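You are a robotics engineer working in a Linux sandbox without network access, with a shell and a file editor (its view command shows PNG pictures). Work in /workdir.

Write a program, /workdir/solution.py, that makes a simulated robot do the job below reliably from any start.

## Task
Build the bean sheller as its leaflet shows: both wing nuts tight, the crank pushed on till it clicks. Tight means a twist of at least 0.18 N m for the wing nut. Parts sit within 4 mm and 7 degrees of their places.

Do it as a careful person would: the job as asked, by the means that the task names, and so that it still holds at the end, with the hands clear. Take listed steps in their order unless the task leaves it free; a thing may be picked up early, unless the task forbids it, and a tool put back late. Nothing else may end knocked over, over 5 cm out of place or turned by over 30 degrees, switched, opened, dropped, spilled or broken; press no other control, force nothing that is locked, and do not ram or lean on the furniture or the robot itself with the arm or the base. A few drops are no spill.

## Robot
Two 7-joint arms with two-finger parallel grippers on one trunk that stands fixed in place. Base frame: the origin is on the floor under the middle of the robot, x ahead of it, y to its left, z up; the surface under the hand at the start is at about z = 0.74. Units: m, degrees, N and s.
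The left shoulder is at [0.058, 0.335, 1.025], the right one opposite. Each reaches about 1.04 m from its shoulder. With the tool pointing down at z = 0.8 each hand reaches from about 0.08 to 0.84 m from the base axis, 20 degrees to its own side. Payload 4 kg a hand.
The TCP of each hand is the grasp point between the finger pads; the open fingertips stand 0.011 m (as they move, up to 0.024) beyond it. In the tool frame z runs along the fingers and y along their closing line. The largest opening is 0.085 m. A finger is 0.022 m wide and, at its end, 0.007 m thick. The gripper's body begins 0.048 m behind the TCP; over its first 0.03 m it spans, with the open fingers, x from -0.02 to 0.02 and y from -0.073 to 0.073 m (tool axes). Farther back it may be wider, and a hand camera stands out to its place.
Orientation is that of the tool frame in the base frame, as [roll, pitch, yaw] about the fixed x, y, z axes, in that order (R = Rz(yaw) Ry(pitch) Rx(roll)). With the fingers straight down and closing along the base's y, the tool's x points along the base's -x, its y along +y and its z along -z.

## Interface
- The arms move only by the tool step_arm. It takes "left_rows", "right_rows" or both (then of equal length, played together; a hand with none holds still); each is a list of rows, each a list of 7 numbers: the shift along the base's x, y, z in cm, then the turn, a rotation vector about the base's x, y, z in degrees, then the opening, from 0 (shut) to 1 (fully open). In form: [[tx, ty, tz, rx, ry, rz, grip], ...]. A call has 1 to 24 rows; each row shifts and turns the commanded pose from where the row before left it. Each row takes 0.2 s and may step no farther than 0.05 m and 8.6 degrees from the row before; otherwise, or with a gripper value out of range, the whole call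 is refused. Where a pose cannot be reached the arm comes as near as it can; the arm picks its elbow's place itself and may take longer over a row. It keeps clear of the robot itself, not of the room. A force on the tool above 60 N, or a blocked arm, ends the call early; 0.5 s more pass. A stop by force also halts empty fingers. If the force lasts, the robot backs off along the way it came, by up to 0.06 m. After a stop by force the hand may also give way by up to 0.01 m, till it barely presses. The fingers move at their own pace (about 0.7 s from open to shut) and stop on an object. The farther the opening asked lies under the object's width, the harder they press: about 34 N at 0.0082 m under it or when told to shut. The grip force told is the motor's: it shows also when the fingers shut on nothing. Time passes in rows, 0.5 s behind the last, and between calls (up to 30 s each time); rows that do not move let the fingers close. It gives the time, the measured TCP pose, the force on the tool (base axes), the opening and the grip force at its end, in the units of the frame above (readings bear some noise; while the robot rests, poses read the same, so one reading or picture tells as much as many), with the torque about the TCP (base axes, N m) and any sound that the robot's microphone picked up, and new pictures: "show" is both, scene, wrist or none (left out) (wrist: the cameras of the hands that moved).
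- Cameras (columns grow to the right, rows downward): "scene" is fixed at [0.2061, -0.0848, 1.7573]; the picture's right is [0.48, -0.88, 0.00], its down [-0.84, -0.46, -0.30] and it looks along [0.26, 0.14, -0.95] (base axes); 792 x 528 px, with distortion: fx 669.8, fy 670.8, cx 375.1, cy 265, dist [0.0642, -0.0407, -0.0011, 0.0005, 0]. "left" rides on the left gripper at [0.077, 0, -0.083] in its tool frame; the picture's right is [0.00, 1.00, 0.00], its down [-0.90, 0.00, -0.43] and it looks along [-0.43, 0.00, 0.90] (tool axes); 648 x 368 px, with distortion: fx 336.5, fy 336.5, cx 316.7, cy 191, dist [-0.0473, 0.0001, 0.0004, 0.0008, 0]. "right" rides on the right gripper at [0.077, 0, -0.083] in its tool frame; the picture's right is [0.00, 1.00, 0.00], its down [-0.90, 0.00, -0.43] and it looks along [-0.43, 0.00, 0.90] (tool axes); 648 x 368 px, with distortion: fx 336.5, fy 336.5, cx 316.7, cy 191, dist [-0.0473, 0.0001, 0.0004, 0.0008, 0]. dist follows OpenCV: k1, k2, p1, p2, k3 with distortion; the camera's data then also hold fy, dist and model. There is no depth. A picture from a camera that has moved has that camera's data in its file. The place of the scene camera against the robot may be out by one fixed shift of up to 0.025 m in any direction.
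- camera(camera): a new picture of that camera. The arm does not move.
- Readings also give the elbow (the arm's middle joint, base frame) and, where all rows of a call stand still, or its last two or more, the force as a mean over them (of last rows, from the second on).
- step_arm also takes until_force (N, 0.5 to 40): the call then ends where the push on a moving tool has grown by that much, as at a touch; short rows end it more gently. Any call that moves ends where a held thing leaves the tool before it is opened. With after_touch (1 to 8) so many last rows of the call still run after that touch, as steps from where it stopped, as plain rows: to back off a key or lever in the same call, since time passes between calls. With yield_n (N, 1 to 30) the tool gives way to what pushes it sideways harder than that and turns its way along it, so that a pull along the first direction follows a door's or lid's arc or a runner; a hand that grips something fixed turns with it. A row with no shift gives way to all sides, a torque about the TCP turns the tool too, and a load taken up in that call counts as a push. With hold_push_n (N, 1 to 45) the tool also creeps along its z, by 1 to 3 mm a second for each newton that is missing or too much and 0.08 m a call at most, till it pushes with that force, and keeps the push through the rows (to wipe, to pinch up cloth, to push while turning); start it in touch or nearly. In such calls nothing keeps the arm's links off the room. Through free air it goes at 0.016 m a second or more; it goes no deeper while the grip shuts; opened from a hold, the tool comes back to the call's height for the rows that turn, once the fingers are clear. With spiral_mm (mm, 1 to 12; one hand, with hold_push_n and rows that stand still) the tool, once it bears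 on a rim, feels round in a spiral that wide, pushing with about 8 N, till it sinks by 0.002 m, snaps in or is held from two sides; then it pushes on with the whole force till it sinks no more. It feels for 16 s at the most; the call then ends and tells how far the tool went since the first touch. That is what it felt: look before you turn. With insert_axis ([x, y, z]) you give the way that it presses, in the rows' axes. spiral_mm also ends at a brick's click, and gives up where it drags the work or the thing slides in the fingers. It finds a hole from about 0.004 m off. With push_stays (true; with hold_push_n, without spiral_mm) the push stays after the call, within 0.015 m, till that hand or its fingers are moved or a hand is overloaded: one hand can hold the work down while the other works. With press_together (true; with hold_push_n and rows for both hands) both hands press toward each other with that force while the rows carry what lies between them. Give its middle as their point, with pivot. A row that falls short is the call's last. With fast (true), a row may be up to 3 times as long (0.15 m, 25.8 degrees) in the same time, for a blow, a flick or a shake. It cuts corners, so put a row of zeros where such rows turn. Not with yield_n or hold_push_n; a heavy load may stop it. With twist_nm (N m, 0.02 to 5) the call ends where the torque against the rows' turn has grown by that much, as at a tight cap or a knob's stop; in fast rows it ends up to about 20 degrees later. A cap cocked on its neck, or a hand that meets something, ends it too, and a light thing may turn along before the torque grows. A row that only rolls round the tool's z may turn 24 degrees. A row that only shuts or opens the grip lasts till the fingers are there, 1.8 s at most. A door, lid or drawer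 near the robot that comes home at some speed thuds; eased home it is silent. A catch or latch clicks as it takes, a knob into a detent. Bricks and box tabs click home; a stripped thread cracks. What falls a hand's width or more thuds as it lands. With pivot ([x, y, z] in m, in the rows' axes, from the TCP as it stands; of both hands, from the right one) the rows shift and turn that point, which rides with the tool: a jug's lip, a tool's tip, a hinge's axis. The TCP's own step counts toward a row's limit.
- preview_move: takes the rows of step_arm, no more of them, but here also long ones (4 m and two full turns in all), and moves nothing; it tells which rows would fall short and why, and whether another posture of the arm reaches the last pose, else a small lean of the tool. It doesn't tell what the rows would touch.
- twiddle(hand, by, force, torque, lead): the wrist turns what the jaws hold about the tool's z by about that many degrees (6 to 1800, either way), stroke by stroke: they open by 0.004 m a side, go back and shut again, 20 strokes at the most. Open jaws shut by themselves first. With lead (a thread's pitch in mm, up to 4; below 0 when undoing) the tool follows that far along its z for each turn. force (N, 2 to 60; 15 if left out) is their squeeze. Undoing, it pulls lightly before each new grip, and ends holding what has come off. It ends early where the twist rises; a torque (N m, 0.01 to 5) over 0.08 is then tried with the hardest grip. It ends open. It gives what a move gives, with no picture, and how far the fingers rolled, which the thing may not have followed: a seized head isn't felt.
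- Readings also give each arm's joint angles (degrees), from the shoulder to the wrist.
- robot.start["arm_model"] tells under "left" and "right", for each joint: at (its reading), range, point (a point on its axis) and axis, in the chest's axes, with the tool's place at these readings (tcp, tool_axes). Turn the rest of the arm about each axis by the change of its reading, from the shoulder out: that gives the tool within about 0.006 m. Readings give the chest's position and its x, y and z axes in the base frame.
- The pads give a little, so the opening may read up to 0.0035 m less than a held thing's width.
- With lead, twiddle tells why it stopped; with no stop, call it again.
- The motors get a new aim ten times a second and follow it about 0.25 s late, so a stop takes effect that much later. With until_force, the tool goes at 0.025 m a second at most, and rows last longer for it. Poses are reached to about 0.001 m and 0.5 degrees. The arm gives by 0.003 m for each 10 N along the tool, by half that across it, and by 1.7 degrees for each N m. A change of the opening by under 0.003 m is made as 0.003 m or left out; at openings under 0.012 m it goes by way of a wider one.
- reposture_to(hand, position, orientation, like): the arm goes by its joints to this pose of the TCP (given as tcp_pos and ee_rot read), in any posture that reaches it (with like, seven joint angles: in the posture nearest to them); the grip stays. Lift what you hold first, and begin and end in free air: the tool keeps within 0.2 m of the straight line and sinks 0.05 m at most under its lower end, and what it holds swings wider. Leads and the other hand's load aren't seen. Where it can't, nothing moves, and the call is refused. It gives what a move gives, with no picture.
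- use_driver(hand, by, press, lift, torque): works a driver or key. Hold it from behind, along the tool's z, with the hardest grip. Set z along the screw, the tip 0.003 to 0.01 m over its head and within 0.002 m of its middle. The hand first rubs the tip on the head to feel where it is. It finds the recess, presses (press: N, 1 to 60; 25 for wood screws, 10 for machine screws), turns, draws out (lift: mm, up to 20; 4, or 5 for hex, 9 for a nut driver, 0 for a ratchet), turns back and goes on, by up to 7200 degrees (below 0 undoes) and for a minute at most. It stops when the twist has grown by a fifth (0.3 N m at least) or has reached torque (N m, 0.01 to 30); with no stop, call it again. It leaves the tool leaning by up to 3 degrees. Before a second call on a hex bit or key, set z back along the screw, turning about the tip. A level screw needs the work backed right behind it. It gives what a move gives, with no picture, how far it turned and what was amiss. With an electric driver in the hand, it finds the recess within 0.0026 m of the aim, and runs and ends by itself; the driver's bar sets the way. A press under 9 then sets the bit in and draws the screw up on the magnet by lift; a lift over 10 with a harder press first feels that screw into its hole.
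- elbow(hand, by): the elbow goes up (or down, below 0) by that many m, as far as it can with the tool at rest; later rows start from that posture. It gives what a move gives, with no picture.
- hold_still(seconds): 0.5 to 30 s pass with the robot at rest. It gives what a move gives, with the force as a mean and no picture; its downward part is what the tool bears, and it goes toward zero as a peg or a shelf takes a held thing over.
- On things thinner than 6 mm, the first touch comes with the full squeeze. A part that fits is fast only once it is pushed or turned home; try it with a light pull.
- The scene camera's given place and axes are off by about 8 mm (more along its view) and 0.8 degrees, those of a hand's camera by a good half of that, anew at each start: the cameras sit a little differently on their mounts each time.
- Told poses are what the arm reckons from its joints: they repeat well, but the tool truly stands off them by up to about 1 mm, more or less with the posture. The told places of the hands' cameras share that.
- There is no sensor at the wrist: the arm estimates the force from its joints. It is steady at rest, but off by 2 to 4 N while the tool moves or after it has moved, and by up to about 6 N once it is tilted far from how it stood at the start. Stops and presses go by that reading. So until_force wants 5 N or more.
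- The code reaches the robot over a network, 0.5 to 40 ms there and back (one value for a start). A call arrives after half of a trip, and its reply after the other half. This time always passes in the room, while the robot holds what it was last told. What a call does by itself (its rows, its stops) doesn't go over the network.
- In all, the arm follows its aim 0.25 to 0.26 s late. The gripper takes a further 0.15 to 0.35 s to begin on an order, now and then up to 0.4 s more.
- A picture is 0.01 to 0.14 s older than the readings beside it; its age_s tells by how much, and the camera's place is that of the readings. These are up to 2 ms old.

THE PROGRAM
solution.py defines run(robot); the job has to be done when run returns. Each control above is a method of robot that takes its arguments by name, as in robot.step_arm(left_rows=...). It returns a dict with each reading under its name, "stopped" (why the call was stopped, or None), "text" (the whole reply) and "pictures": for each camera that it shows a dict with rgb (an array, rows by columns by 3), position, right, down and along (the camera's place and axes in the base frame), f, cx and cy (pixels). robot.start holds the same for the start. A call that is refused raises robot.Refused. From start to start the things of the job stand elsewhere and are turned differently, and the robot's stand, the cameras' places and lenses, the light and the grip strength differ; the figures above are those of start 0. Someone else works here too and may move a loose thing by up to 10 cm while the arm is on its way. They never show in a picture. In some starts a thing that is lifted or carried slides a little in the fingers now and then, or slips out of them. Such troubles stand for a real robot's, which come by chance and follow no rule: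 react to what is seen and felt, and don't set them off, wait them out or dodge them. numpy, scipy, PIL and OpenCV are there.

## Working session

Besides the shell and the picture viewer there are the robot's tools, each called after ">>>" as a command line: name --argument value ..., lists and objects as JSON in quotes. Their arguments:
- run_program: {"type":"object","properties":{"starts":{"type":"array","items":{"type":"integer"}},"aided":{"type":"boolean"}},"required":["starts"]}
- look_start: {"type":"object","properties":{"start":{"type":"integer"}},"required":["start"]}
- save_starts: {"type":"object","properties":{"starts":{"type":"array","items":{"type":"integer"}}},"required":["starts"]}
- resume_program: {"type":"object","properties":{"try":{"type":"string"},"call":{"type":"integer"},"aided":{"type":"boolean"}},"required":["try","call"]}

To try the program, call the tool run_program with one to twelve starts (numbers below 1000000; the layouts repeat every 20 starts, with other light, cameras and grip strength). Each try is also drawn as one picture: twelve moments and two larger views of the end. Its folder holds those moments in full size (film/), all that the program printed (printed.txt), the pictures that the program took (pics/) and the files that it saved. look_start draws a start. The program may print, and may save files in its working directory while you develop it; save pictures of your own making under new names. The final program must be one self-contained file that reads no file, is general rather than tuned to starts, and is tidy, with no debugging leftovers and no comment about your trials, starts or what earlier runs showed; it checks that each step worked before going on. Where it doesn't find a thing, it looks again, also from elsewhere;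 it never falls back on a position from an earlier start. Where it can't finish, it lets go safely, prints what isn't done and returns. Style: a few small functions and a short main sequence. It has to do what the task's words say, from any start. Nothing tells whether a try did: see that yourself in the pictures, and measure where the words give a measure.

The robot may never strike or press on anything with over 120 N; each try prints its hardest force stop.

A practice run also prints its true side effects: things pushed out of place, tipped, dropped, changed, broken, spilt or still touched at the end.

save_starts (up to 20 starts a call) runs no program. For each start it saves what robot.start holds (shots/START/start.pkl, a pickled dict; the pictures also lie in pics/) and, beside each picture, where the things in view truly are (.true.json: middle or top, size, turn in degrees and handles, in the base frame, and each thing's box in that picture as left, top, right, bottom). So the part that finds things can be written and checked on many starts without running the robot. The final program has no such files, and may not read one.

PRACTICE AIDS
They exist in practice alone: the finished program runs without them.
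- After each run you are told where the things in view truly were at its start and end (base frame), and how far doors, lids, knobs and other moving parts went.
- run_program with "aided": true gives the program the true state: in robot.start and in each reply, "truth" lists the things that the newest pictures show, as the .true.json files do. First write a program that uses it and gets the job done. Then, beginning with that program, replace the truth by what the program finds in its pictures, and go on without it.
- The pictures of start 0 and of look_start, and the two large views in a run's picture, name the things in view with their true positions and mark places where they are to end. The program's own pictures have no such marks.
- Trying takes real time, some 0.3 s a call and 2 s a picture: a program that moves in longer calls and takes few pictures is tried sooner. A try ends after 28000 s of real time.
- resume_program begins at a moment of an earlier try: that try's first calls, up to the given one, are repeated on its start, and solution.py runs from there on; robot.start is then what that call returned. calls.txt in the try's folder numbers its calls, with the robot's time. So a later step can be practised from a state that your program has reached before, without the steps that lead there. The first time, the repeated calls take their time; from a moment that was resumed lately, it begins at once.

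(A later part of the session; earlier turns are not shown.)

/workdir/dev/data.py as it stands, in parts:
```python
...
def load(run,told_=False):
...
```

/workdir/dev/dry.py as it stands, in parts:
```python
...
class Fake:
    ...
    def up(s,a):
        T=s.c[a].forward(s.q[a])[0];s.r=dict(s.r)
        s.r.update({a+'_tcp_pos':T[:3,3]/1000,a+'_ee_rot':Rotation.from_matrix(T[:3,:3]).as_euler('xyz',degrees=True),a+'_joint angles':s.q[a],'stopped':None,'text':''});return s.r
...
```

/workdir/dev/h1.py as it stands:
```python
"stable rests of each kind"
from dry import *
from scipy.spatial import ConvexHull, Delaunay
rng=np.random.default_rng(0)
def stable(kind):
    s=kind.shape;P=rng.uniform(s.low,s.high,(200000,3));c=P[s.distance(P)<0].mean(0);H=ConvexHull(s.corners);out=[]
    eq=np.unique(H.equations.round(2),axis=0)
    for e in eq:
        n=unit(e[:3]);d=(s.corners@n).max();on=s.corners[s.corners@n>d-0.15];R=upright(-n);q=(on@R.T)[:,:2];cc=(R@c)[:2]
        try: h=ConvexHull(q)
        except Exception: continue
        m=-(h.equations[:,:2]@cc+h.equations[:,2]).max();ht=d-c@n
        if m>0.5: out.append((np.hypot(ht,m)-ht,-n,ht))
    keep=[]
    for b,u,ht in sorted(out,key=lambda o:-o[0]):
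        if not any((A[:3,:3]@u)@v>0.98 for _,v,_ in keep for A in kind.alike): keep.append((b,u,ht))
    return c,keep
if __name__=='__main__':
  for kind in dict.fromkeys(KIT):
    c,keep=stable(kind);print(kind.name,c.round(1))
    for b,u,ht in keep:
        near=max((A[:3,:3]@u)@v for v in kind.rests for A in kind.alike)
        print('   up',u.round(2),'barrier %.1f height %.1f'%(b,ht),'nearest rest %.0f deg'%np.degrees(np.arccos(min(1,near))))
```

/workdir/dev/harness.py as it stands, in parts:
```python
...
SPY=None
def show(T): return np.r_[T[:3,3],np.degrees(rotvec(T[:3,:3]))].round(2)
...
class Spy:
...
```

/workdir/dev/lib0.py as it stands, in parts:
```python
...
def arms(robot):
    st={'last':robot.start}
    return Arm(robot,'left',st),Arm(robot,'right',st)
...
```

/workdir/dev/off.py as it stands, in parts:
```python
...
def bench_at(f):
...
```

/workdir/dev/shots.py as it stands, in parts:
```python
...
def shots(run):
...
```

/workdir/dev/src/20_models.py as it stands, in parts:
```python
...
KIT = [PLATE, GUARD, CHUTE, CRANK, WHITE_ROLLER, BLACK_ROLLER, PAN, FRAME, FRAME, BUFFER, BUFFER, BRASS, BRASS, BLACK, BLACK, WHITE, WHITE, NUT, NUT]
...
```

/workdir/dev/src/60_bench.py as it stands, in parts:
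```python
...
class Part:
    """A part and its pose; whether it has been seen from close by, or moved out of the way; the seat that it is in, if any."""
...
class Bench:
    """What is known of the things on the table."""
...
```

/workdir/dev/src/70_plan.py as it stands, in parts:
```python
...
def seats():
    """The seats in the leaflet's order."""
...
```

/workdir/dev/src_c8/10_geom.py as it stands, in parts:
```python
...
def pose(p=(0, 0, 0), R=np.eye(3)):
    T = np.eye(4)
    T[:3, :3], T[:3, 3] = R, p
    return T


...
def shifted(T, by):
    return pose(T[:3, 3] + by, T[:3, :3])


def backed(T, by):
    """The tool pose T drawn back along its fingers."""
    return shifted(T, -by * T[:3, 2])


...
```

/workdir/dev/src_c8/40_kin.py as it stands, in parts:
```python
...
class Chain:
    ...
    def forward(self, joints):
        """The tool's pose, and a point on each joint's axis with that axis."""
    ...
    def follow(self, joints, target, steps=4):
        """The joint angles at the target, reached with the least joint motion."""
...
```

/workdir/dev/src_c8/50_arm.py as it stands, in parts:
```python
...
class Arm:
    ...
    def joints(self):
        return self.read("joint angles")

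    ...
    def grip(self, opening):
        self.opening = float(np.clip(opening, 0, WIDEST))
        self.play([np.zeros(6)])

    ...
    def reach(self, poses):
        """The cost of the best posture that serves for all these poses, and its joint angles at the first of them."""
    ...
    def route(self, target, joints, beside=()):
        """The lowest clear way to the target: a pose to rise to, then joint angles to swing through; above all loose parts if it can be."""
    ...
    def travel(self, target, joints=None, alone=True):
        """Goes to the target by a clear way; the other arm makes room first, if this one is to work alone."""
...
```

```bash
cd /workdir/dev; cat harness.py; cat e11.py; cat e12.py; cat build.py; cat off.py
```

```text
# ================= dev harness
import pickle, time, json, os, sys, glob, traceback
np.set_printoptions(precision=2,suppress=True,linewidth=200)
SPY=None
def show(T): return np.r_[T[:3,3],np.degrees(rotvec(T[:3,:3]))].round(2)
def note(*a):
    with open('log.txt','a') as f:
        print(f'[{SPY.n} {SPY.t:.0f}s]',*[round(float(x),2) if isinstance(x,(float,np.floating)) else x for x in a],file=f)
def wrong(part,T,tool=None):
    L=SPY.truth
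    if T is None: return ''
    if isinstance(L,dict): L=L.get('things') or [t for l in L.values() for t in l]
    L=[t for t in L or [] if part.kind.name in t['name']]
    if not L: return ''
    o=inv(SPY.bench.arms[0].chain.frame)[:3,3];o=np.array([round((o[0]-3)/50)*50+3,round((o[1]-40)/50)*50+40,766])
    c=apply(T,part.kind.shape.centre);t=min(L,key=lambda t:np.linalg.norm(np.array(t['centre'])*1000-o-c));e=np.array(t['centre'])*1000-o-c
    return f"TRUE {(e if tool is None else e@tool[:3,:3]).round(1)} tilt {t.get('tilt')} vs {np.degrees(np.arccos(min(1,abs(T[2,2])))):.0f}"
class Spy:
    def __init__(s,robot):
        global SPY
        s._r=robot;s.n=0;s.start=robot.start;s.Refused=robot.Refused;s.t=robot.start['time_s'];s.bench=None;s.truth=None;SPY=s
    def __getattr__(s,k):
        f=getattr(s._r,k)
        def g(**kw):
            s.n+=1
            r=f(**kw);s.t=r.get('time_s',s.t)
            if k=='camera': s.truth=r.get('truth')
            h=kw.get('hand') or kw.get('camera') or ('left' if 'left_rows' in kw else 'right')
            ls=[l for l in r['text'].split('\n') if not l.startswith(('left_','right_','time_s','chest','truth'))]
            with open('texts.txt','a') as o: print(s.n,k,h,{a:b for a,b in kw.items() if 'rows' not in a and a not in('hand','camera','like','position','orientation','insert_axis')},'|',' / '.join(ls)[:500],*[r.get(f'{h}_{x}') for x in('tcp_pos','ft_force','wrist_torque','gripper_width','grip_force')],file=o)
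            if k=='camera' and s.bench:
                a=next(a for a in s.bench.arms if a.name==kw['camera'])
                with open('shots.pkl','ab') as o: pickle.dump(dict(n=s.n,arm=a.name,tool=a.tool,mount=a.mount.copy(),width=a.width,load=a.load and a.load.kind.name,hold=a.hold,truth=s.truth,leaf=s.bench.leaflet,seated=[bool(p.seat) for p in s.bench.parts if p is not a.load],parts=[(p.kind.name,p.T) for p in s.bench.parts if p is not a.load]),o)
            return r
        return g
def save(b,S,tag):
    st=dict(t=SPY.t,n=SPY.n,tag=tag,pos=[b.reading['left_tcp_pos'],b.reading['right_tcp_pos']],leaf=b.leaflet,
        arms=[(a.chain.frame,a.mount,a.opening,a.load and b.parts.index(a.load),a.hold) for a in b.arms],
        parts=[(p.kind.name,p.T,p.seat and S.index(p.seat)+1) for p in b.parts],model={k:SPY.start[k] for k in ('arm_model','chest position')})
    pickle.dump(st,open(f'state_{SPY.n:04d}.pkl','wb'));note('== saved',tag)
def restore(robot,S):
    for f in sorted(glob.glob('/workdir/runs/*/state_*.pkl'))[::-1]:
        st=pickle.load(open(f,'rb'))
        if abs(st['t']-robot.start['time_s'])<1 and np.allclose(st['pos'],[robot.start['left_tcp_pos'],robot.start['right_tcp_pos']],atol=1e-3): break
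    else: raise Exception('no state')
    robot.start=dict(robot.start,**st['model']);robot.n=st['n'];b=Bench(robot);K={k.name:k for k in KIT};b.leaflet=st['leaf']
    for name,T,i in st['parts']:
        p=Part(K[name],T);b.parts.append(p)
        if i: p.seat=S[i-1];S[i-1].part=p
    for a,(fr,m,o,l,h) in zip(b.arms,st['arms']):
        a.chain.frame,a.mount,a.opening,a.hold=fr,m,o,h;a.load=None if l is None else b.parts[l]
    note('restored',f);return b
def begin(robot):
    robot=Spy(robot);S=seats()
    if robot.t>0: b=robot.bench=restore(robot,S)
    else:
        b=robot.bench=Bench(robot);b.survey();b.arms[0].grip(b.arms[0].opening);save(b,S,'survey')
    return b,S
def run(robot):
    b,S=begin(robot)
    try:
        for i,seat in enumerate(S):
            if seat.part and not (seat.kind is NUT and seat.part.T[2,3]>129): continue
            fill(b,seat);b.arms[0].grip(b.arms[0].opening);save(b,S,f'{i} {seat.kind.name}')
        print('DONE')
    except Snag as e: print('snag',e);note('FATAL',e)
    stand_clear(b)
    print('cpu',time.process_time(),'sim',SPY.t,'calls',SPY.n)
DROP=dict(p=1.0,kinds=None,stop=99)
_bring=bring;_done=set();_cur=[None]
def bring(arm,site,by):
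    key=_cur[0]
    if key not in _done and (DROP['kinds'] is None or arm.load.kind.name in DROP['kinds']):
        _done.add(key);rng=np.random.default_rng(int(SPY.start['left_tcp_pos'][0]*1e4)+key+SPY.n)
        if rng.random()<DROP['p']:
            solids=arm.bench.solids();rise=rng.uniform(0,70);d=unit((site.part[:3,3]-arm.carried[:3,3])*(1,1,0))*rng.uniform(0,20)+Z*rng.uniform(0,8)
            up=shifted(arm.tool,Z*rise)
            if min(clearance(arm.body(shifted(up,d*k)),solids,8) for k in (1,2,3,4))<8: d=Z*5.
            arm.move(up);old=arm.opening;arm.opening=min(85,arm.width+14);note('INJECT',arm.load.kind.name,'at',arm.carried[:3,3].round(),'v',d.round())
            try: arm.play([np.r_[d,0,0,0]]*4+[np.zeros(6)])
            except Snag: pass
            arm.grip(old)
    _bring(arm,site,by)
def run(robot):
    b,S=begin(robot)
    try:
        for i,seat in enumerate(S[:DROP['stop']]):
            if seat.part and not (seat.kind is NUT and seat.part.T[2,3]>129): continue
            _cur[0]=i;fill(b,seat);b.arms[0].grip(b.arms[0].opening);save(b,S,f'{i} {seat.kind.name}')
        print('DONE')
    except Snag as e: print('snag',e);note('FATAL',e)
    stand_clear(b)
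    print('cpu',time.process_time(),'sim',SPY.t,'calls',SPY.n)
import sys,glob,re
t=''.join(open(f).read() for f in sorted(glob.glob('/workdir/dev/src/*.py')))
if sys.argv[1]=='final': t=''.join(l for l in t.splitlines(True) if not l.rstrip().endswith('# dev'))
else: t+=open('/workdir/dev/harness.py').read()+open(f'/workdir/dev/{sys.argv[1]}').read()
compile(t,'s','exec');open('/workdir/solution.py','w').write(t);print(len(t.splitlines()),'lines')
"offline bench from a saved state"
from dry import *
def bench_at(f):
    st=pickle.load(open(f if f[0]=='/' else '/workdir/runs/'+f,'rb'));n=int(f.split('start')[1].split('/')[0])%20
    R=Fake(n);b=Bench(R);b.reading=R.r;S=seats();K={k.name:k for k in KIT};b.leaflet=st['leaf']
    for name,T,i in st['parts']:
        p=Part(K[name],T);b.parts.append(p)
        if i: p.seat=S[i-1];S[i-1].part=p
    for a,(fr,m,o,l,h) in zip(b.arms,st['arms']): a.chain.frame,a.mount=fr,m
    for a in b.arms: a.park()
    return b,S
def tell(m):
    tl=lambda T:int(round(np.degrees(np.arccos(np.clip(-T[2,2],-1,1)))))
    H=inv(m.start.part)@m.start.tool
    return f"{m.arm.name[0]} cost {m.cost:4.1f} room ({m.start.room[0]:.1f} {m.end.room[0]:.1f}) w {m.start.width} open {m.start.opening} {m.end.opening} lean {tl(m.start.tool)} {tl(m.end.tool)} tip {backed(H,-tip_reach(m.start.width))[:3,3].round()} end part {show(m.end.part)} tool z {m.end.tool[:3,2].round(2)} x {m.end.tool[:3,0].round(2)} seat {bool(m.seat)}"
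```

```bash
cd /workdir/runs; sed -n '1575,1600p' 027_start72/texts.txt | cut -c1-330; grep -n "^15[78][0-9]\|^159[0-4]" 027_start72/calls.txt | cut -c1-420; ls 027_start72; grep -n "pressed\|SNAG" 027_start72/log.txt | cut -c1-200 | head -40
```

```text
1576 camera right {} | taken None None None None None
1577 reposture_to right {} |  [0.377, -0.2155, 0.8478] [0.1, -1.0, -0.2] [0.27, 0.08, -0.08] 0.0848 0.1
1578 camera right {} | taken None None None None None
1579 step_arm left {} | left joints allow a turn about the tool's z of: [330.0, -20.0] [0.3303, 0.3703, 1.0804] [2.1, 0.2, 0.5] [-0.13, 0.21, -0.09] 0.052 0.1
1580 reposture_to right {} |  [0.3302, -0.37, 1.08] [-1.5, 0.8, -3.1] [0.0, -0.25, -0.19] 0.0848 0.0
1581 step_arm left {} | left joints allow a turn about the tool's z of: [330.0, -20.0] [0.3299, 0.3703, 1.235] [1.3, 1.3, -0.8] [-0.27, 0.06, -0.17] 0.052 0.1
1583 reposture_to left {} |  [0.495, 0.1312, 1.1856] [0.7, 0.3, -1.2] [-0.01, -0.03, -0.05] 0.052 0.1
1585 reposture_to left {} |  [0.461, -0.0659, 1.1353] [-0.2, 0.6, -0.7] [-0.05, -0.12, -0.06] 0.052 0.0
1587 reposture_to left {} |  [0.4025, -0.1604, 1.1062] [0.4, 1.2, -0.4] [-0.14, -0.05, -0.12] 0.052 0.0
1589 camera left {} | taken None None None None None
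1590 step_arm left {} | left joints allow a turn about the tool's z of: [120.0, -240.0] [0.4029, -0.1602, 1.1062] [0.7, 1.1, -0.3] [-0.14, -0.01, -0.09] 0.052 0.0
1591 step_arm left {} | left joints allow a turn about the tool's z of: [110.0, -240.0] [0.3894, -0.1699, 1.1259] [1.4, 0.6, 0.2] [-0.12, 0.04, 0.0] 0.052 0.1
1592 step_arm left {} | left joints allow a turn about the tool's z of: [110.0, -240.0] [0.3905, -0.1697, 1.1255] [1.3, 0.0, 0.4] [-0.15, 0.05, 0.04] 0.0848 0.0
1593 step_arm right {} | right joints allow a turn about the tool's z of: [20.0, -330.0] [0.3302, -0.37, 1.08] [-0.2, -0.3, -0.5] [0.14, 0.02, -0.09] 0.0848 0.0
1594 step_arm left {} | left joints allow a turn about the tool's z of: [110.0, -240.0] [0.3905, -0.1697, 1.1256] [1.1, 0.0, 0.5] [-0.16, 0.01, 0.04] 0.052 0.0
1595 camera left {} | taken None None None None None
1596 step_arm left {} | left joints allow a turn about the tool's z of: [110.0, -240.0] [0.3905, -0.1697, 1.1255] [1.0, 0.0, 0.4] [-0.13, -0.01, 0.0] 0.052 0.0
1597 step_arm left {} | left hand out of reach, approached as far as the arm can: row 2 (row 2: the arm would meet the other arm; short by 0.004 m and 0.0 degrees) / left joints allow a turn about the tool's z of: [110.0, -100.0] [0.3891, -0.1704, 1.1266] [1.0, 0.2, -0.5] [-0.14, 0.04, 0.06] 0.052 0.1
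1598 step_arm left {} | left joints allow a turn about the tool's z of: [110.0, -100.0] [0.389, -0.1705, 1.1266] [0.9, 0.2, -0.3] [-0.17, 0.04, 0.09] 0.0848 0.0
1599 step_arm right {} | right joints allow a turn about the tool's z of: [20.0, -330.0] [0.3302, -0.37, 1.08] [-0.2, -0.2, -0.5] [0.12, 0.0, -0.11] 0.0848 0.0
1600 step_arm left {} | left joints allow a turn about the tool's z of: [110.0, -100.0] [0.389, -0.1704, 1.1266] [1.2, 0.4, -0.4] [-0.16, 0.08, 0.07] 0.052 0.1
1601 camera left {} | taken None None None None None
1602 step_arm left {} | left joints allow a turn about the tool's z of: [110.0, -100.0] [0.389, -0.1704, 1.1266] [1.1, 0.4, -0.4] [-0.16, 0.07, 0.09] 0.052 0.0
1603 step_arm left {} | left hand out of reach, approached as far as the arm can: row 1 (row 1: the arm would meet the other arm; short by 0.004 m and 0.0 degrees) / left joints allow a turn about the tool's z of: [110.0, -100.0] [0.389, -0.1705, 1.1266] [1.0, 0.3, -0.4] [-0.15, 0.02, 0.08] 0.052 0.0
1604 step_arm left {} | left joints allow a turn about the tool's z of: [110.0, -100.0] [0.389, -0.1705, 1.1266] [1.0, 0.4, -0.4] [-0.16, 0.04, 0.09] 0.0848 0.0
1605 step_arm right {} | right joints allow a turn about the tool's z of: [20.0, -330.0] [0.3302, -0.3701, 1.08] [-0.2, -0.3, -0.2] [0.11, 0.02, -0.11] 0.0848 0.0
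1570:1570 4703.8 s reposture_to
1571:1571 4703.8 s camera
1572:1572 4716.7 s reposture_to
1573:1573 4716.7 s camera
1574:1574 4728.8 s reposture_to
1575:1575 4728.9 s camera
1576:1576 4740.9 s reposture_to
1577:1577 4740.9 s camera
1578:1578 4747.4 s step_arm
1579:1579 4764.0 s reposture_to
1580:1580 4765.9 s step_arm
1581:1581 4772.5 s reposture_to
1582:1582 4776.2 s reposture_to
1583:1583 4778.4 s reposture_to
1584:1584 4778.4 s camera
1585:1585 4779.2 s step_arm
1586:1586 4780.9 s step_arm
1587:1587 4782.2 s step_arm
1588:1588 4782.9 s step_arm
1589:1589 4786.7 s step_arm
1590:1590 4786.8 s camera
1591:1591 4787.5 s step_arm
1592:1592 4788.4 s step_arm
1593:1593 4789.7 s step_arm
1594:1594 4790.5 s step_arm
calls.txt
film
film.png
log.txt
pics
printed.txt
shots.pkl
solution.py
state_0039.pkl
state_0117.pkl
state_0212.pkl
state_0291.pkl
state_0361.pkl
state_0473.pkl
state_0582.pkl
state_0654.pkl
state_0764.pkl
state_0848.pkl
state_0917.pkl
state_1000.pkl
state_1074.pkl
state_1150.pkl
state_1244.pkl
state_1313.pkl
state_1541.pkl
texts.txt
31:[63 284s] SNAG the side frame has left the fingers
54:[132 480s] SNAG the side frame has left the fingers
81:[236 856s] SNAG the brass bearing has left the fingers
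104:[306 1036s] SNAG the brass bearing has left the fingers
128:[381 1240s] SNAG the black roller has left the fingers
166:[497 1494s] SNAG the white bearing has left the fingers
175:[527 1635s] SNAG the white bearing is not between the fingers
199:[599 1859s] SNAG the white bearing has left the fingers
223:[674 2084s] SNAG the white roller has left the fingers
252:[791 2527s] SNAG the black bearing has left the fingers
275:[864 2773s] SNAG the black bearing has left the fingers
300:[941 3027s] SNAG the red buffer has left the fingers
313:[993 3219s] pressed [-0.83  0.49  0.1  -0.3  -0.39 -0.2 ] [-3.2  5.  26.6]
321:[1016 3268s] SNAG the red buffer has left the fingers
334:[1067 3421s] pressed [ 0.88 -2.17  0.58  0.31  0.5  -0.01] [-7.  -5.1 27.2]
343:[1094 3478s] SNAG the pod pan has left the fingers
369:[1169 3686s] SNAG the feed chute has left the fingers
395:[1263 3968s] SNAG the top plate has left the fingers
417:[1339 4172s] SNAG the wing nut has left the fingers
462:[1558 4634s] SNAG the wing nut has left the fingers
467:[1588 4778s] SNAG it found no way there; nothing moved
469:[1594 4787s] SNAG no clear way for the left hand
471:[1600 4794s] SNAG no clear way for the left hand
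473:[1606 4802s] SNAG no clear way for the left hand
475:[1612 4809s] SNAG no clear way for the left hand
477:[1618 4816s] SNAG no clear way for the left hand
479:[1624 4824s] SNAG no clear way for the left hand
481:[1630 4831s] SNAG no clear way for the left hand
483:[1636 4838s] SNAG no clear way for the left hand
485:[1642 4845s] SNAG no clear way for the left hand
487:[1648 4862s] SNAG no clear way for the left hand
489:[1654 4880s] SNAG no clear way for the left hand
491:[1660 4900s] SNAG no clear way for the left hand
493:[1666 4918s] SNAG no clear way for the left hand
495:[1672 4936s] SNAG no clear way for the left hand
```

```bash
cd /workdir/dev; cat dry.py; cat k9.py
```

```text
from tools import *
import sys
src('10','20','30','35','40','50','60','70',g=globals())
def note(*a): pass
def show(T): return np.r_[T[:3,3],np.degrees(rotvec(T[:3,:3]))].round(1)
class Fake:
    class Refused(Exception): pass
    def __init__(s,n):
        s.start=pickle.load(open(f'/workdir/shots/{n}/start.pkl','rb'));s.r=dict(s.start);s.c={};s.q={};s.t=0
        for a in ('left','right'):
            s.c[a]=Chain(s.start['arm_model'][a],s.start['chest position']);s.c[a].frame=pose();s.q[a]=np.array(s.start[a+'_joint angles']);s.up(a)
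    def up(s,a):
        T=s.c[a].forward(s.q[a])[0];s.r=dict(s.r)
        s.r.update({a+'_tcp_pos':T[:3,3]/1000,a+'_ee_rot':Rotation.from_matrix(T[:3,:3]).as_euler('xyz',degrees=True),a+'_joint angles':s.q[a],'stopped':None,'text':''});return s.r
    def step_arm(s,**k):
        a='left' if 'left_rows' in k else 'right';rows=np.array(k[a+'_rows']);T=s.c[a].forward(s.q[a])[0]
        for r in rows:
            T=twisted(T,np.r_[r[:3]*10,np.radians(r[3:6])]);s.q[a]=s.c[a].follow(s.q[a],T,1)
            if s.c[a].slack(s.q[a])<0: print('   LIMIT',a,s.q[a])
        s.t+=0.2*len(rows)+.5
        s.r[a+'_gripper_width']=max(rows[-1,6]*0.085,getattr(s,'w',0)/1000);return s.up(a)
    def reposture_to(s,hand,position,like,orientation):
        q=s.c[hand].follow(np.array(like),pose(np.array(position)*1000,Rotation.from_euler('xyz',orientation,degrees=True).as_matrix()))
        s.t+=np.abs(q-s.q[hand]).max()/20+.5;s.q[hand]=q;return s.up(hand)
ONLY=[x for x in os.environ.get("ONLY","").split(",") if x]
RUNS=sorted(glob.glob('/workdir/runs/00[789]_*'))
def one(i):
    run=RUNS[i];n=int(run.split('start')[1])%20;out=[];t00=time.time()
    R=Fake(n);b=Bench(R);b.reading=R.r
    cal=pickle.load(open('cal.pkl','rb'))
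    for a in b.arms: a.chain.frame=inv(cal[run,a.name][0])
    b.leaflet=pickle.load(open('leaf.pkl','rb'))[run];K={k.name:k for k in KIT}
    b.parts=[Part(K[f[0]],levelled(K[f[0]],f[1])) for f in pickle.load(open(f'found_{run[-7:]}.pkl','rb'))]
    for a in b.arms: a.park()
    tl=lambda T:int(round(np.degrees(np.arccos(np.clip(-T[2,2],-1,1)))))
    for seat in seats():
        if ONLY and seat.kind.name not in ONLY:
            p=b.loose(seat.kind)[0];p.T,p.seat=seat.T,seat;continue
        for k in range(7):
            t0=time.time()
            try: m=next_move(b,seat,b.loose(seat.kind))
            except Snag as e:
                out.append(f'  FAIL {e}');p=b.loose(seat.kind)[0];p.T,p.seat=seat.T,seat;break
            a=m.arm;err=''
            if not m.end:
                try:
                    a.grip(m.start.opening);a.travel(backed(m.start.tool,HOVER),m.start.reach(a)[1]);a.move(m.start.tool)
                    R.w=m.start.width;a.grip(0);a.load,a.hold=m.part,inv(m.start.tool)@m.start.part;a.move(shifted(a.tool,Z*25));m.part.moved=True
                    kind=m.part.kind;goals=[(c,T@A) for c,T in spot_goals(b,a.load,kind.rests) for A in kind.alike]+[(c+3,T) for c,T in spot_goals(b,a.load,[a.carried[2,:3]])]
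                    e=best_site(a,sites(kind,goals,inv(a.hold),a.width,b.solids(),LIFT,.5),np.inf)[1];top=shifted(e.tool,Z*35);a.travel(top,a.reach([top,e.tool])[1]);a.move(e.tool);m.part.T=e.part
                except (Snag,TypeError) as x: err='SNAG '+str(x)
                a.load=None;R.w=0;a.grip(m.start.opening);a.move(backed(a.tool,HOVER));H=inv(m.start.part)@m.start.tool
                out.append(f"  ROUGH {m.part.kind.name} {a.name[0]} cost {m.cost:.1f} room {m.start.room} w {m.start.width:.1f} lean {tl(m.start.tool)} z {m.start.tool[:3,2].round(2)} tip {backed(H,-tip_reach(m.start.width))[:3,3].round()} to {m.part.centre.round()} up {m.part.T[2,:3].round(1)} {time.time()-t0:.1f}s {err}");continue
            try:
                a.grip(m.start.opening);a.travel(backed(m.start.tool,HOVER),m.start.reach(a)[1]);a.move(m.start.tool)
                R.w=m.start.width;a.grip(0);a.load,a.hold=m.part,inv(m.start.tool)@m.start.part;a.move(shifted(a.tool,Z*25))
                G=seat.T@inv(seat.T)@m.end.tool
                top=shifted(m.end.tool,(seat.way[0]+seat.out*20-Z*seat.height(m.end.part)) if m.seat else Z*30)
                j=a.reach([top,m.end.tool])[1];a.travel(top,m.end.reach(a)[1] if j is None else j);a.move(m.end.tool)
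            except Snag as e: err='SNAG '+str(e)
            a.load=None;R.w=0;m.part.T,m.part.seat=m.end.part,m.seat
            if m.seat: m.part.T=shifted(m.end.part,-Z*(seat.height(m.end.part)+6.5*(seat.kind is NUT)))
            a.grip(m.end.opening)
            if not err: a.move(backed(a.tool,HOVER))
            H=inv(m.start.part)@m.start.tool
            out.append(f"  {seat.kind.name:14s}{a.name[0]} cost {m.cost:4.1f} ({m.start.room[0]:.1f} {m.end.room[0]:.1f}) w {m.start.width} open {m.start.opening} {m.end.opening} lean {tl(m.start.tool)} {tl(m.end.tool)} tip {backed(H,-tip_reach(m.start.width))[:3,3].round()} "+(f"fall {seat.height(m.end.part):.0f}" if m.seat else f"spot {m.end.part[:2,3].round()}")+f" {time.time()-t0:.1f}s {err}")
            if m.seat: break
            if k==6: out.append('  FAIL loop');m.part.T,m.part.seat=seat.T,seat
    return '\n'.join([f'{run[-7:]} sim {R.t:.0f} cpu {time.time()-t00:.0f}']+out)
if __name__=='__main__':
    from multiprocessing import Pool
    cv2.setNumThreads(1)
    with Pool(2) as p:
        for t in p.imap(one,[int(a) for a in sys.argv[1:]]): print(t,flush=True)
"planner test: a part dropped near its place, in each rest"
from n5 import *
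from h1 import stable
import sys
K={k.name:k for k in KIT}
tl=lambda T:int(round(np.degrees(np.arccos(np.clip(-T[2,2],-1,1)))))
def drop(b,p,up,rng,spread_=70):
    kind=p.kind;others=[(BASE,pose()),(STANDS,pose()),(EASEL,b.leaflet),*b.things(p)]
    for _ in range(300):
        at=p.centre+np.r_[rng.uniform(-spread_,spread_,2),0];R=turn(Z,rng.uniform(0,360))@upright(up)
        T=resting(kind,R,at,0);C=apply(T,kind.shape.corners);low=C[C[:,2]<1.5];d=mat_depth(low).min(1);dd=mat_depth(C).min(1)
        if (d>0).all(): T=shifted(T,Z*MAT)
        elif (dd<0).all(): T=shifted(T,Z*TABLE)
        else: continue
        if apply(T,kind.shape.corners)[:,0].min()>-250 and clearance([(kind.shape,T)],others,3)>=2: return T
def solve(b,R,seat,p):
    out=[]
    for k in range(7):
        t0=time.time()
        try: m=next_move(b,seat,[p])
        except Snag as e: return False,out+['NOWAY']
        a=m.arm;err=''
        if not m.end:
            m.part.moved=True;kind=m.part.kind;a.load,a.hold=m.part,inv(m.start.tool)@m.start.part;R.w=m.start.width;a.grip(0)
            goals=[(c,T@A) for c,T in spot_goals(b,a.load,kind.rests) for A in kind.alike]+[(c+3,T) for c,T in spot_goals(b,a.load,[m.start.part[2,:3]])]
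            e=best_site(a,sites(kind,goals,inv(a.hold),a.width,b.solids(),LIFT,.5),np.inf);a.load=None;R.w=0;a.grip(85)
            if e: m.part.T=e[1].part
            out.append(f"ROUGH {kind.name} {m.cost:.0f} up {m.part.T[2,:3].round(1)}{'' if e else ' NOROOM'}");continue
        try:
            a.grip(m.start.opening);a.travel(backed(m.start.tool,HOVER),m.start.reach(a)[1]);a.move(m.start.tool)
            R.w=m.start.width;a.grip(0);a.load,a.hold=m.part,inv(m.start.tool)@m.start.part;a.move(shifted(a.tool,Z*25))
            top=shifted(m.end.tool,(seat.way[0]+seat.out*20-Z*seat.height(m.end.part)) if m.seat else Z*35)
            j=a.reach([top,m.end.tool])[1];a.travel(top,m.end.reach(a)[1] if j is None else j);a.move(m.end.tool)
        except Snag as e: err=' SNAG '+str(e);a.snags.append((m.end if a.load else m.start).tool)
        a.load=None;R.w=0;a.grip(m.end.opening)
        if not err: a.move(backed(a.tool,HOVER));m.part.T=m.end.part
        out.append(f"{a.name[0]} c{m.cost:.0f} w{m.start.width} {tl(m.start.tool)}>{tl(m.end.tool)} {'SEAT' if m.seat else m.end.part[2,:3].round(1)} {time.time()-t0:.0f}s{err}")
        if m.seat and not err: return True,out
    return False,out
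def case(args):
    name,up,seed=args;rng=np.random.default_rng(seed);kind=K[name];b,R=mk(int(rng.integers(20)))
    k=next(i for i,s in enumerate(seats()) if s.kind is kind);S=upto(b,k);p=b.loose(kind)[0]
    if (T:=drop(b,p,unit(np.array(up,float)),rng)) is None: return f'{name} {up} no place'
    p.T=levelled(kind,T);c=p.centre.round();ok,out=solve(b,R,S[k],p)
    return f"{'ok  ' if ok else 'FAIL'} {name} {np.round(up,1)} #{seed} at {c} yaw {np.degrees(np.arctan2(*T[1::-1,int(abs(up[0])>.9)])):.0f}: "+' | '.join(out)
if __name__=='__main__':
    from multiprocessing import Pool
    cv2.setNumThreads(1);n=int(sys.argv[1]);names=[k for k in K if any(a in k for a in sys.argv[2:])] or list(K);jobs=[]
    extra={'side frame':[Y,X],'feed chute':[-Z],'pod pan':[-Z]}
    for name in names:
        ups=list(K[name].rests)+[u for u in extra.get(name,[]) if not any(u@v>.99 for v in K[name].rests)]
        jobs+=[(name,tuple(u),1000*j+s) for j,u in enumerate(ups) for s in range(n)]
    with Pool(2) as p:
        for t in p.imap(case,jobs): print(t,flush=True)
```

```bash
cd /workdir/runs; grep -n "" 027_start70/log.txt | sed -n '108,175p' | cut -c1-230; grep -n "blocked" 027_start70/texts.txt | cut -c1-500
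```

```text
108:[325 1076s] sink None [-0.4  -0.39 -0.48  0.1   0.02 -0.28] [ 0.6 -1.7 -0.6]
109:[325 1076s] let go [-0.4   0.61 -0.48  0.1   0.02 -0.28] [ 0.6 -1.7 -0.6]
110:[332 1096s] seated [-0.02  1.   -0.49  1.5   0.56 -0.03] 0.38 -0.03 TRUE [0.  0.  0.5] tilt 0 vs 2
111:[333 1097s] == saved 3 brass bearing
112:[338 1115s] studied black roller 628.88 0.28 [0.71 0.11 0.41] TRUE [-1.4  0.6  1.1] tilt 90 vs 0
113:[338 1115s] move black roller left 4.3 [ -24.61  296.53   19.38 -119.38  119.3    15.6 ] [   0.      2.13   70.44 -119.27  119.27   15.7 ] True black roller 30
114:[341 1124s] before grasp [-0.11  0.76 -0.45  0.42 -0.04  0.05] 0.31 TRUE [-1.3 -0.1  1.4] tilt 90 vs 0
115:[348 1134s] gripped 29.2 28.3 [-0.6  1.2 -1.4] [-0.27 -0.63  0.34  0.26  0.22 -0.14]
116:[350 1135s] in hand [-1.39  0.01  0.46 -0.01  0.45  0.11] 0.37 29.2 TRUE [ 0.4  1.4 -2.1] tilt 90 vs 0
117:[351 1136s] INJECT black roller at [-25. 296.  69.] v [  1. -15.   5.]
118:[353 1139s] SNAG the black roller has left the fingers
119:[363 1167s] base [ 0.18  0.07  0.01  0.04  0.02 -0.05] 0.45
120:[369 1211s] found black roller [-64.63 267.24  -1.3    0.34   0.01   2.74] 0.27 TRUE [-0.8  0.8  2.2] tilt 90 vs 39
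121:[373 1240s] studied black roller 587.8 0.24 [0.4  0.03 0.5 ] TRUE [-1.   1.2  1.7] tilt 90 vs 1
122:[373 1240s] move black roller left 0.8 [ 63.96 320.22  54.27 166.3  -68.88  -0.  ] None False feed chute 57.16
123:[376 1252s] before grasp [-0.19  0.67 -0.69  0.46  0.21  0.19] 0.43 TRUE [-0.1  1.1  0.9] tilt 0 vs 1
124:[383 1262s] gripped 57.2 29.0 [-0.9  0.9  0.6] [ 0.27  0.08 -0.64  0.05 -0.2   0.06]
125:[388 1276s] set down None [-1.35 -0.21 -1.34 -0.11  0.41 -0.24] [-1.4 -0.6 -1.9]
126:[391 1280s] move black roller left 5.0 [ -60.73  203.92   14.36 -127.28  127.28   -0.  ] None False black roller 9.13
127:[394 1289s] before grasp [-0.2   1.36 -0.24  0.11  0.04 -0.24] 0.29 TRUE [-0.9 -0.2  1.9] tilt 90 vs 1
128:[401 1298s] gripped 7.6 29.6 [-3.4  -0.69 -0.9 ] [-0.4   0.19 -0.18 -0.32  0.21  0.33]
129:[402 1300s] SNAG there is no room to put the black roller down
130:[414 1332s] base [-0.1   0.02  0.13  0.03  0.02 -0.03] 0.45
131:[420 1352s] found black roller [-66.34 266.2    1.25  -0.57   0.    -0.69] 0.25 TRUE [ 0.2  0.8 -0.1] tilt 90 vs 1
132:[424 1389s] studied black roller 581.79 0.24 [0.17 0.07 0.03] TRUE [0.1 0.7 0.4] tilt 90 vs 0
133:[424 1389s] move black roller left 6.9 [ -61.88  265.28   27.34 -178.46   23.49    0.  ] None False black roller 66.4
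134:[427 1404s] before grasp [ 0.41  0.42 -0.8   0.02  0.1   0.17] 0.24 TRUE [-0.3  0.2  1.2] tilt 90 vs 0
135:[434 1414s] gripped 66.0 28.7 [-0.49  1.4  -2.  ] [-0.14 -0.22 -0.44  0.12  0.24 -0.26]
136:[435 1416s] SNAG there is no room to put the black roller down
137:[447 1450s] base [ 0.16 -0.09  0.06  0.03  0.   -0.01] 0.45
138:[453 1470s] found black roller [-65.97 266.06   1.18  -0.52   0.    -0.79] 0.26 TRUE [-0.2  0.9 -0.1] tilt 90 vs 1
139:[457 1508s] studied black roller 587.84 0.24 [0.41 0.03 0.12] TRUE [-0.5  0.7  0.3] tilt 90 vs 0
140:[457 1508s] move black roller left 6.7 [ -64.73  266.1    29.56  -20.9  -158.76   -3.69] None False black roller 66.4
141:[460 1531s] before grasp [ 0.63  0.2  -0.7  -0.16 -0.08  0.05] 0.27 TRUE [-1.1  0.5  1.1] tilt 90 vs 0
142:[467 1541s] gripped 65.2 28.4 [-2.7   0.41 -2.2 ] [ 0.03  0.01 -0.53  0.2   0.28 -0.13]
143:[468 1542s] SNAG there is no room to put the black roller down
144:[480 1586s] base [ 0.06 -0.2   0.07  0.02  0.01 -0.  ] 0.45
145:[486 1606s] found black roller [-65.32 266.22  -1.49   0.39  -0.    -0.3 ] 0.27 TRUE [-0.7  0.8  2.4] tilt 90 vs 13
146:[490 1643s] studied black roller 607.43 0.25 [ 0.2  -0.01  0.1 ] TRUE [-0.8  0.7  1.9] tilt 90 vs 1
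147:[490 1643s] move black roller left 7.2 [-65.43 203.36  14.25 127.28 127.28   0.  ] None False black roller 8.1
148:[493 1665s] before grasp [-0.42 -0.17 -0.16 -0.05  0.02  0.02] 0.35 TRUE [-0.4  0.9  2.1] tilt 90 vs 1
149:[500 1674s] gripped 7.6 29.2 [-2.39  1.41 -2.3 ] [ 0.05  0.55  0.77  0.05 -0.15  0.19]
150:[501 1675s] SNAG there is no room to put the black roller down
151:[513 1716s] base [ 0.18  0.06 -0.04  0.02 -0.   -0.02] 0.45
152:[519 1736s] found black roller [-65.01 266.07  -1.71   0.6   -0.    -0.02] 0.27 TRUE [-1.   0.9  2.6] tilt 90 vs 29
153:[523 1766s] studied black roller 598.06 0.24 [-0.01  0.06  0.17] TRUE [-1.2  1.   2.3] tilt 90 vs 1
154:[523 1766s] move black roller left 7.6 [-58.3  265.14  24.73  20.9  158.76  -3.69] None False black roller 66.24
155:[526 1788s] before grasp [ 1.21  0.31  0.26 -0.41 -0.04 -0.09] 0.27 TRUE [-2.4  0.7  2.1] tilt 90 vs 0
156:[533 1797s] gripped 66.8 28.7 [-3.29  2.21 -1.8 ] [-0.01 -0.08 -0.83  0.16  0.41 -0.08]
157:[534 1799s] SNAG there is no room to put the black roller down
158:[546 1822s] base [ 0.6  -0.53 -0.04  0.02  0.01 -0.03] 0.45
159:[552 1835s] found black roller [-65.31 267.29  -1.48   0.47   0.     0.03] 0.27 TRUE [-1.7  0.7  2.4] tilt 90 vs 2
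160:[556 1864s] studied black roller 615.12 0.25 [-0.07 -0.   -0.05] TRUE [-2.   0.8  2.2] tilt 90 vs 0
161:[556 1864s] move black roller left 8.2 [ -64.96  339.22   15.09  127.28 -127.28   -0.  ] None False black roller 8.05
162:[559 1878s] before grasp [-0.14  0.51 -0.24 -0.17 -0.   -0.2 ] 0.29 TRUE [-1.9  0.3  2.5] tilt 90 vs 0
163:[566 1886s] gripped 7.6 28.5 [-0.69  2.1  -0.6 ] [ 0.03 -0.08 -0.43  0.14  0.24 -0.13]
164:[567 1888s] SNAG there is no room to put the black roller down
165:[579 1909s] base [ 0.37 -0.43 -0.07  0.01  0.01 -0.08] 0.45
166:[585 1923s] found black roller [-65.4  267.84  -1.56   0.23  -0.    -0.02] 0.27 TRUE [-1.6  1.2  2.5] tilt 90 vs 6
167:[589 1951s] studied black roller 609.3 0.25 [ 0.3  -0.01  0.14] TRUE [-1.9  1.3  2.1] tilt 90 vs 1
168:[589 1951s] move black roller left 7.7 [-59.63 191.63  14.    68.88 166.3    0.  ] None False black roller 16.0
169:[592 1967s] before grasp [ 0.23  0.27 -0.18  0.07 -0.01  0.02] 0.36 TRUE [-2.1  1.1  2.2] tilt 90 vs 1
170:[599 1977s] gripped 14.4 29.0 [ 1.81  1.59 -1.9 ] [-1.21 -0.14 -0.75  0.03 -0.17  0.19]
171:[600 1978s] SNAG there is no room to put the black roller down
172:[612 1994s] base [ 0.37 -0.23 -0.09  0.01  0.   -0.1 ] 0.45
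173:[618 2008s] found black roller [-55.87 261.31   0.7   -0.5    0.    -0.2 ] 0.29 TRUE [-1.2  0.7  0.4] tilt 90 vs 1
174:[622 2022s] studied black roller 640.97 0.28 [ 0.28  0.09 -0.17] TRUE [-1.5  0.8  1. ] tilt 90 vs 0
175:[622 2022s] move black roller left 4.4 [ -55.09  338.18   15.6  -127.28 -127.28    0.  ] None False black roller 8.14
690:690 reposture_to left {} | stops so far: 1 / stopped (left hand): the arm was blocked (hand on something outside); the commanded pose is now the measured one [0.5338, 0.1902, 0.8784] [-8.0, 3.1, 0.3] [-0.45, -0.22, 0.01] 0.0656 2.6
```

```bash
cd /workdir/runs; awk '$1>=678 && $1<=696' 027_start70/texts.txt | cut -c1-400; grep "^\[6[6-9][0-9] \|^\[7[0-1][0-9] " 027_start70/log.txt | cut -c1-230
```

```text
678 camera left {} | taken None None None None None
679 reposture_to left {} |  [0.5096, 0.3143, 0.9673] [-0.9, -1.9, -0.7] [0.39, -0.49, 0.09] 0.0852 0.2
680 camera left {} | taken None None None None None
681 reposture_to left {} |  [0.4709, 0.3449, 0.9638] [0.5, 1.4, -1.4] [-0.13, -0.26, 0.02] 0.0852 0.1
682 camera left {} | taken None None None None None
683 reposture_to left {} |  [0.4718, 0.2835, 0.9633] [-1.7, 0.8, -2.0] [0.08, -0.26, 0.17] 0.0852 0.2
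684 camera left {} | taken None None None None None
685 reposture_to left {} |  [0.4652, 0.3513, 0.9449] [-0.8, 1.3, -0.9] [-0.11, -0.3, 0.15] 0.0852 0.0
686 camera left {} | taken None None None None None
687 reposture_to left {} |  [0.4598, 0.2821, 0.9441] [-1.4, 1.4, -0.6] [-0.06, -0.27, 0.16] 0.0852 0.1
688 camera left {} | taken None None None None None
689 step_arm left {} | left joints allow a turn about the tool's z of: [300.0, -110.0] [0.4597, 0.2821, 0.944] [-1.3, 1.3, -0.7] [-0.03, -0.27, 0.16] 0.064 0.1
690 reposture_to left {} | stops so far: 1 / stopped (left hand): the arm was blocked (hand on something outside); the commanded pose is now the measured one [0.5338, 0.1902, 0.8784] [-8.0, 3.1, 0.3] [-0.45, -0.22, 0.01] 0.0656 2.6
691 camera left {} | taken None None None None None
692 step_arm left {} | left joints allow a turn about the tool's z of: [210.0, -240.0] / stops so far: 1 [0.5338, 0.1899, 0.8786] [-4.9, 2.1, 0.9] [-0.32, 0.43, 0.04] 0.0652 2.6
693 step_arm left {} | left joints allow a turn about the tool's z of: [210.0, -240.0] / stops so far: 1 [0.5338, 0.1899, 0.8786] [-4.9, 2.1, 0.9] [-0.35, 0.41, 0.04] 0.0652 2.2
694 step_arm left {} | left joints allow a turn about the tool's z of: [210.0, -240.0] / stops so far: 1 [0.5322, 0.1905, 0.8988] [-1.1, -8.1, -9.0] [-0.29, -0.08, 0.02] 0.0652 1.9
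695 step_arm left {} | left joints allow a turn about the tool's z of: [210.0, -240.0] / stops so far: 1 [0.5366, 0.1947, 0.8959] [6.6, 5.7, -5.8] [-0.02, -0.31, 0.38] 0.0832 0.0
696 step_arm right {} | right joints allow a turn about the tool's z of: [20.0, -330.0] / stops so far: 1 [0.3303, -0.3699, 1.08] [-0.8, 1.3, 2.7] [-0.14, -0.03, 0.19] 0.0852 0.0
[665 2123s] gripped 68.8 29.0 [ 0.11  1.5  -1.5 ] [ 0.19 -0.71 -0.65 -0.27  0.19 -0.16]
[666 2125s] SNAG there is no room to put the black roller down
[678 2141s] base [ 0.5  -0.56 -0.35 -0.01 -0.02 -0.09] 0.45
[684 2155s] found black roller [-54.24 261.27  -2.03   0.4    0.     0.48] 0.3 TRUE [-1.7  0.7  2.9] tilt 90 vs 2
[688 2169s] studied black roller 621.87 0.27 [0.3  0.1  0.37] TRUE [-1.8  0.8  2.4] tilt 90 vs 1
[688 2169s] move black roller left 6.7 [-49.16 235.15  14.83 166.3  -68.88   0.  ] None False black roller 48.15
[690 2188s] SNAG stopped (left hand): the arm was blocked (hand on something outside); the commanded pose is now the measured one
[701 2217s] base [-0.24 -0.49 -0.01  0.    0.    0.2 ] 0.04
[711 2264s] studied black roller 616.29 0.27 [ 0.02  0.07 -0.09] TRUE [-1.2  1.7  2.2] tilt 90 vs 1
[711 2264s] move black roller left 6.8 [ -53.8   205.3    15.2   104.09 -104.09   37.89] None False black roller 8.17
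[714 2279s] before grasp [-0.18  0.86 -0.16 -0.3  -0.02 -0.1 ] 0.34 TRUE [-1.1  0.8  2.5] tilt 90 vs 0
```

```bash
cd /workdir/runs/027_start70; ls pics | wc -l; ls pics | tail -5; ls film | head -20; sed -n '688,692p' calls.txt; cat pics/$(ls pics | grep json | tail -1) | head -c 1500; head -c 1500 printed.txt; grep -l "blocked" ../0*/texts.txt
```

```text
448
890_left.png
892_left.json
892_left.png
894_left.json
894_left.png
00_0s.png
01_62s.png
02_147s.png
03_259s.png
04_406s.png
05_590s.png
06_948s.png
07_1332s.png
08_1766s.png
09_2068s.png
10_2417s.png
11_2693s.png
688 2168.7 s camera
689 2179.8 s step_arm
690 2187.7 s reposture_to
691 2187.7 s camera
692 2188.7 s step_arm
{"position": [0.4185, 0.2226, 1.0389], "right": [-0.7693, 0.6388, 0.0017], "down": [0.551, 0.662, 0.5081], "along": [0.3234, 0.3918, -0.8614], "f": 336.5, "cx": 316.7, "cy": 191.0, "fy": 336.5, "dist": [-0.0473, 0.0001, 0.0004, 0.0008, 0], "model": "radial", "age_s": 0.041}snag the black roller could not be fitted
cpu 420.632215179 sim 2692.9 calls 841
../027_start70/texts.txt
```

```bash
cd /workdir/dev; cat > w1.py <<'E'
from off import *
b,S=bench_at('027_start70/state_0333.pkl')
sh=[]
with open('/workdir/runs/027_start70/shots.pkl','rb') as f:
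    while True:
        try: sh.append(pickle.load(f))
        except EOFError: break
D={s['n']:s for s in sh}
a=b.arms[0]
for n in (686,688,691): print(n,show(D[n]['tool']),D[n]['tool'][:3,2].round(2),D[n]['tool'][:3,0].round(2))
K={k.name:k for k in KIT}
b.parts=[Part(K[n],T) for n,T in D[688]['parts']]
tgt=backed(pose((-49.16,235.15,14.83),cv2.Rodrigues(np.radians([166.3,-68.88,0]))[0]),70)
print(show(tgt))
R=b.robot
for n in (678,680,682,684,686,688):
    c,j=a.reach([D[n]['tool']]);R.q['left']=a.chain.follow(j,D[n]['tool']);b.reading=R.up('left');print(n,round(c,1),a.joints.round())
a.grip(64)
c,j=a.reach([tgt,backed(tgt,-70),shifted(backed(tgt,-70),Z*40)]);print(c,j.round())
w=a.route(tgt,j);print(show(w[0]),[x.round() for x in w[1]])
for q in np.linspace(a.joints,w[1][-1],12): print(show(a.chain.forward(q)[0]))
print(a.chain.limits)
E
OMP_NUM_THREADS=1 python3 w1.py
```

```text
686 [-86.3 310.8 178.6  71.9 155.   -6.3] [ 0.11 -0.13 -0.99] [-0.64  0.75 -0.17]
688 [-91.9 241.6 177.8 -58.2 160.5   5.4] [ 0.13  0.11 -0.99] [-0.76 -0.63 -0.17]
691 [-18.1 149.5 112.1 162.2 -42.9  11.5] [ 0.08 -0.23 -0.97] [ 0.86 -0.47  0.18]
[ -49.2  235.1   84.8 -166.3   68.9   -0. ]
678 0.4 [  12.   29.  -11.   80.   -5.   64. -124.]
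680 1.3 [  36.   41.   63.   83.  -32.   87. -152.]
682 0.5 [  29.   20.   46.  104.  -21.   61. -105.]
684 0.5 [ 34.  19.  32. 103.  -7.  58. 130.]
686 0.5 [  17.   18.   34.  109.  -23.   54. -101.]
688 0.5 [ 28.  16.  19. 110.   4.  49. 128.]
0.3054990309819307 [ 14.  32.  11. 103.  -8.  46.  45.]
[-91.9 241.6 177.8 -58.2 160.5   5.4] [array([ 15.,  30.,  11., 101.,  -7.,  50.,  45.])]
[-91.9 241.6 177.8 -58.2 160.5   5.4]
[-87.9 240.8 172.3 -70.3 156.2   4.3]
[-83.9 240.  166.7 -82.1 151.    3.3]
[-79.9 239.2 160.9 -93.6 145.1   2.4]
[ -75.9  238.6  155.  -104.7  138.2    1.5]
[ -72.   237.9  148.9 -115.4  130.6    0.9]
[ -68.1  237.3  142.6 -125.6  122.1    0.3]
[ -64.3  236.8  136.3 -135.1  112.9   -0.1]
[ -60.4  236.3  129.8 -144.   102.9   -0.3]
[ -56.6  235.9  123.2 -152.3   92.2   -0.4]
[ -52.9  235.5  116.6 -159.7   80.9   -0.3]
[ -49.2  235.1  109.8 -166.3   68.9   -0. ]
[[-175.  175.]
 [-126.  126.]
 [-175.  175.]
 [   2.  145.]
 [-175.  175.]
 [-117.  117.]
 [-175.  175.]]
```

```bash
cd /workdir/dev; cat > e14.py <<'E'
def run(robot):
    global SPY
    print(robot.start['text'][:1500])
    robot=Spy(robot);S=seats()
    st=pickle.load(open('/workdir/runs/027_start70/state_0333.pkl','rb'))
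    robot.start=dict(robot.start,**st['model']);robot.n=689;b=robot.bench=Bench(robot);K={k.name:k for k in KIT};b.leaflet=st['leaf']
    sh=[]
    with open('/workdir/runs/027_start70/shots.pkl','rb') as f:
        while True:
            try: sh.append(pickle.load(f))
            except EOFError: break
    D={s['n']:s for s in sh}
    b.parts=[Part(K[n],T) for n,T in D[688]['parts']]
    for p,s in zip(b.parts,D[688]['seated']): p.seat=s and S[0]
    for a,(fr,m,o,l,h) in zip(b.arms,st['arms']): a.chain.frame,a.mount=fr,m
    a=b.arms[0];a.opening=64
    tgt=backed(pose((-49.16,235.15,14.83),cv2.Rodrigues(np.radians([166.3,-68.88,0]))[0]),70)
    print('now',a.joints,show(a.tool),show(a.chain.forward(a.joints)[0]))
    c,j=a.reach([tgt,backed(tgt,-70),shifted(backed(tgt,-70),Z*40)]);print(c,j.round())
    w=a.route(tgt,j);print(show(w[0]),[x.round(2) for x in w[1]])
    for q in np.linspace(a.joints,w[1][-1],12): print(show(a.chain.forward(q)[0]))
    t=robot.t
    try: a.travel(tgt,j)
    except Snag as e: print(e)
    print(a.joints,show(a.tool),robot.t-t);print(b.reading['text'][:1500])
E
python3 build.py e14.py
```

```text
2051 lines
```

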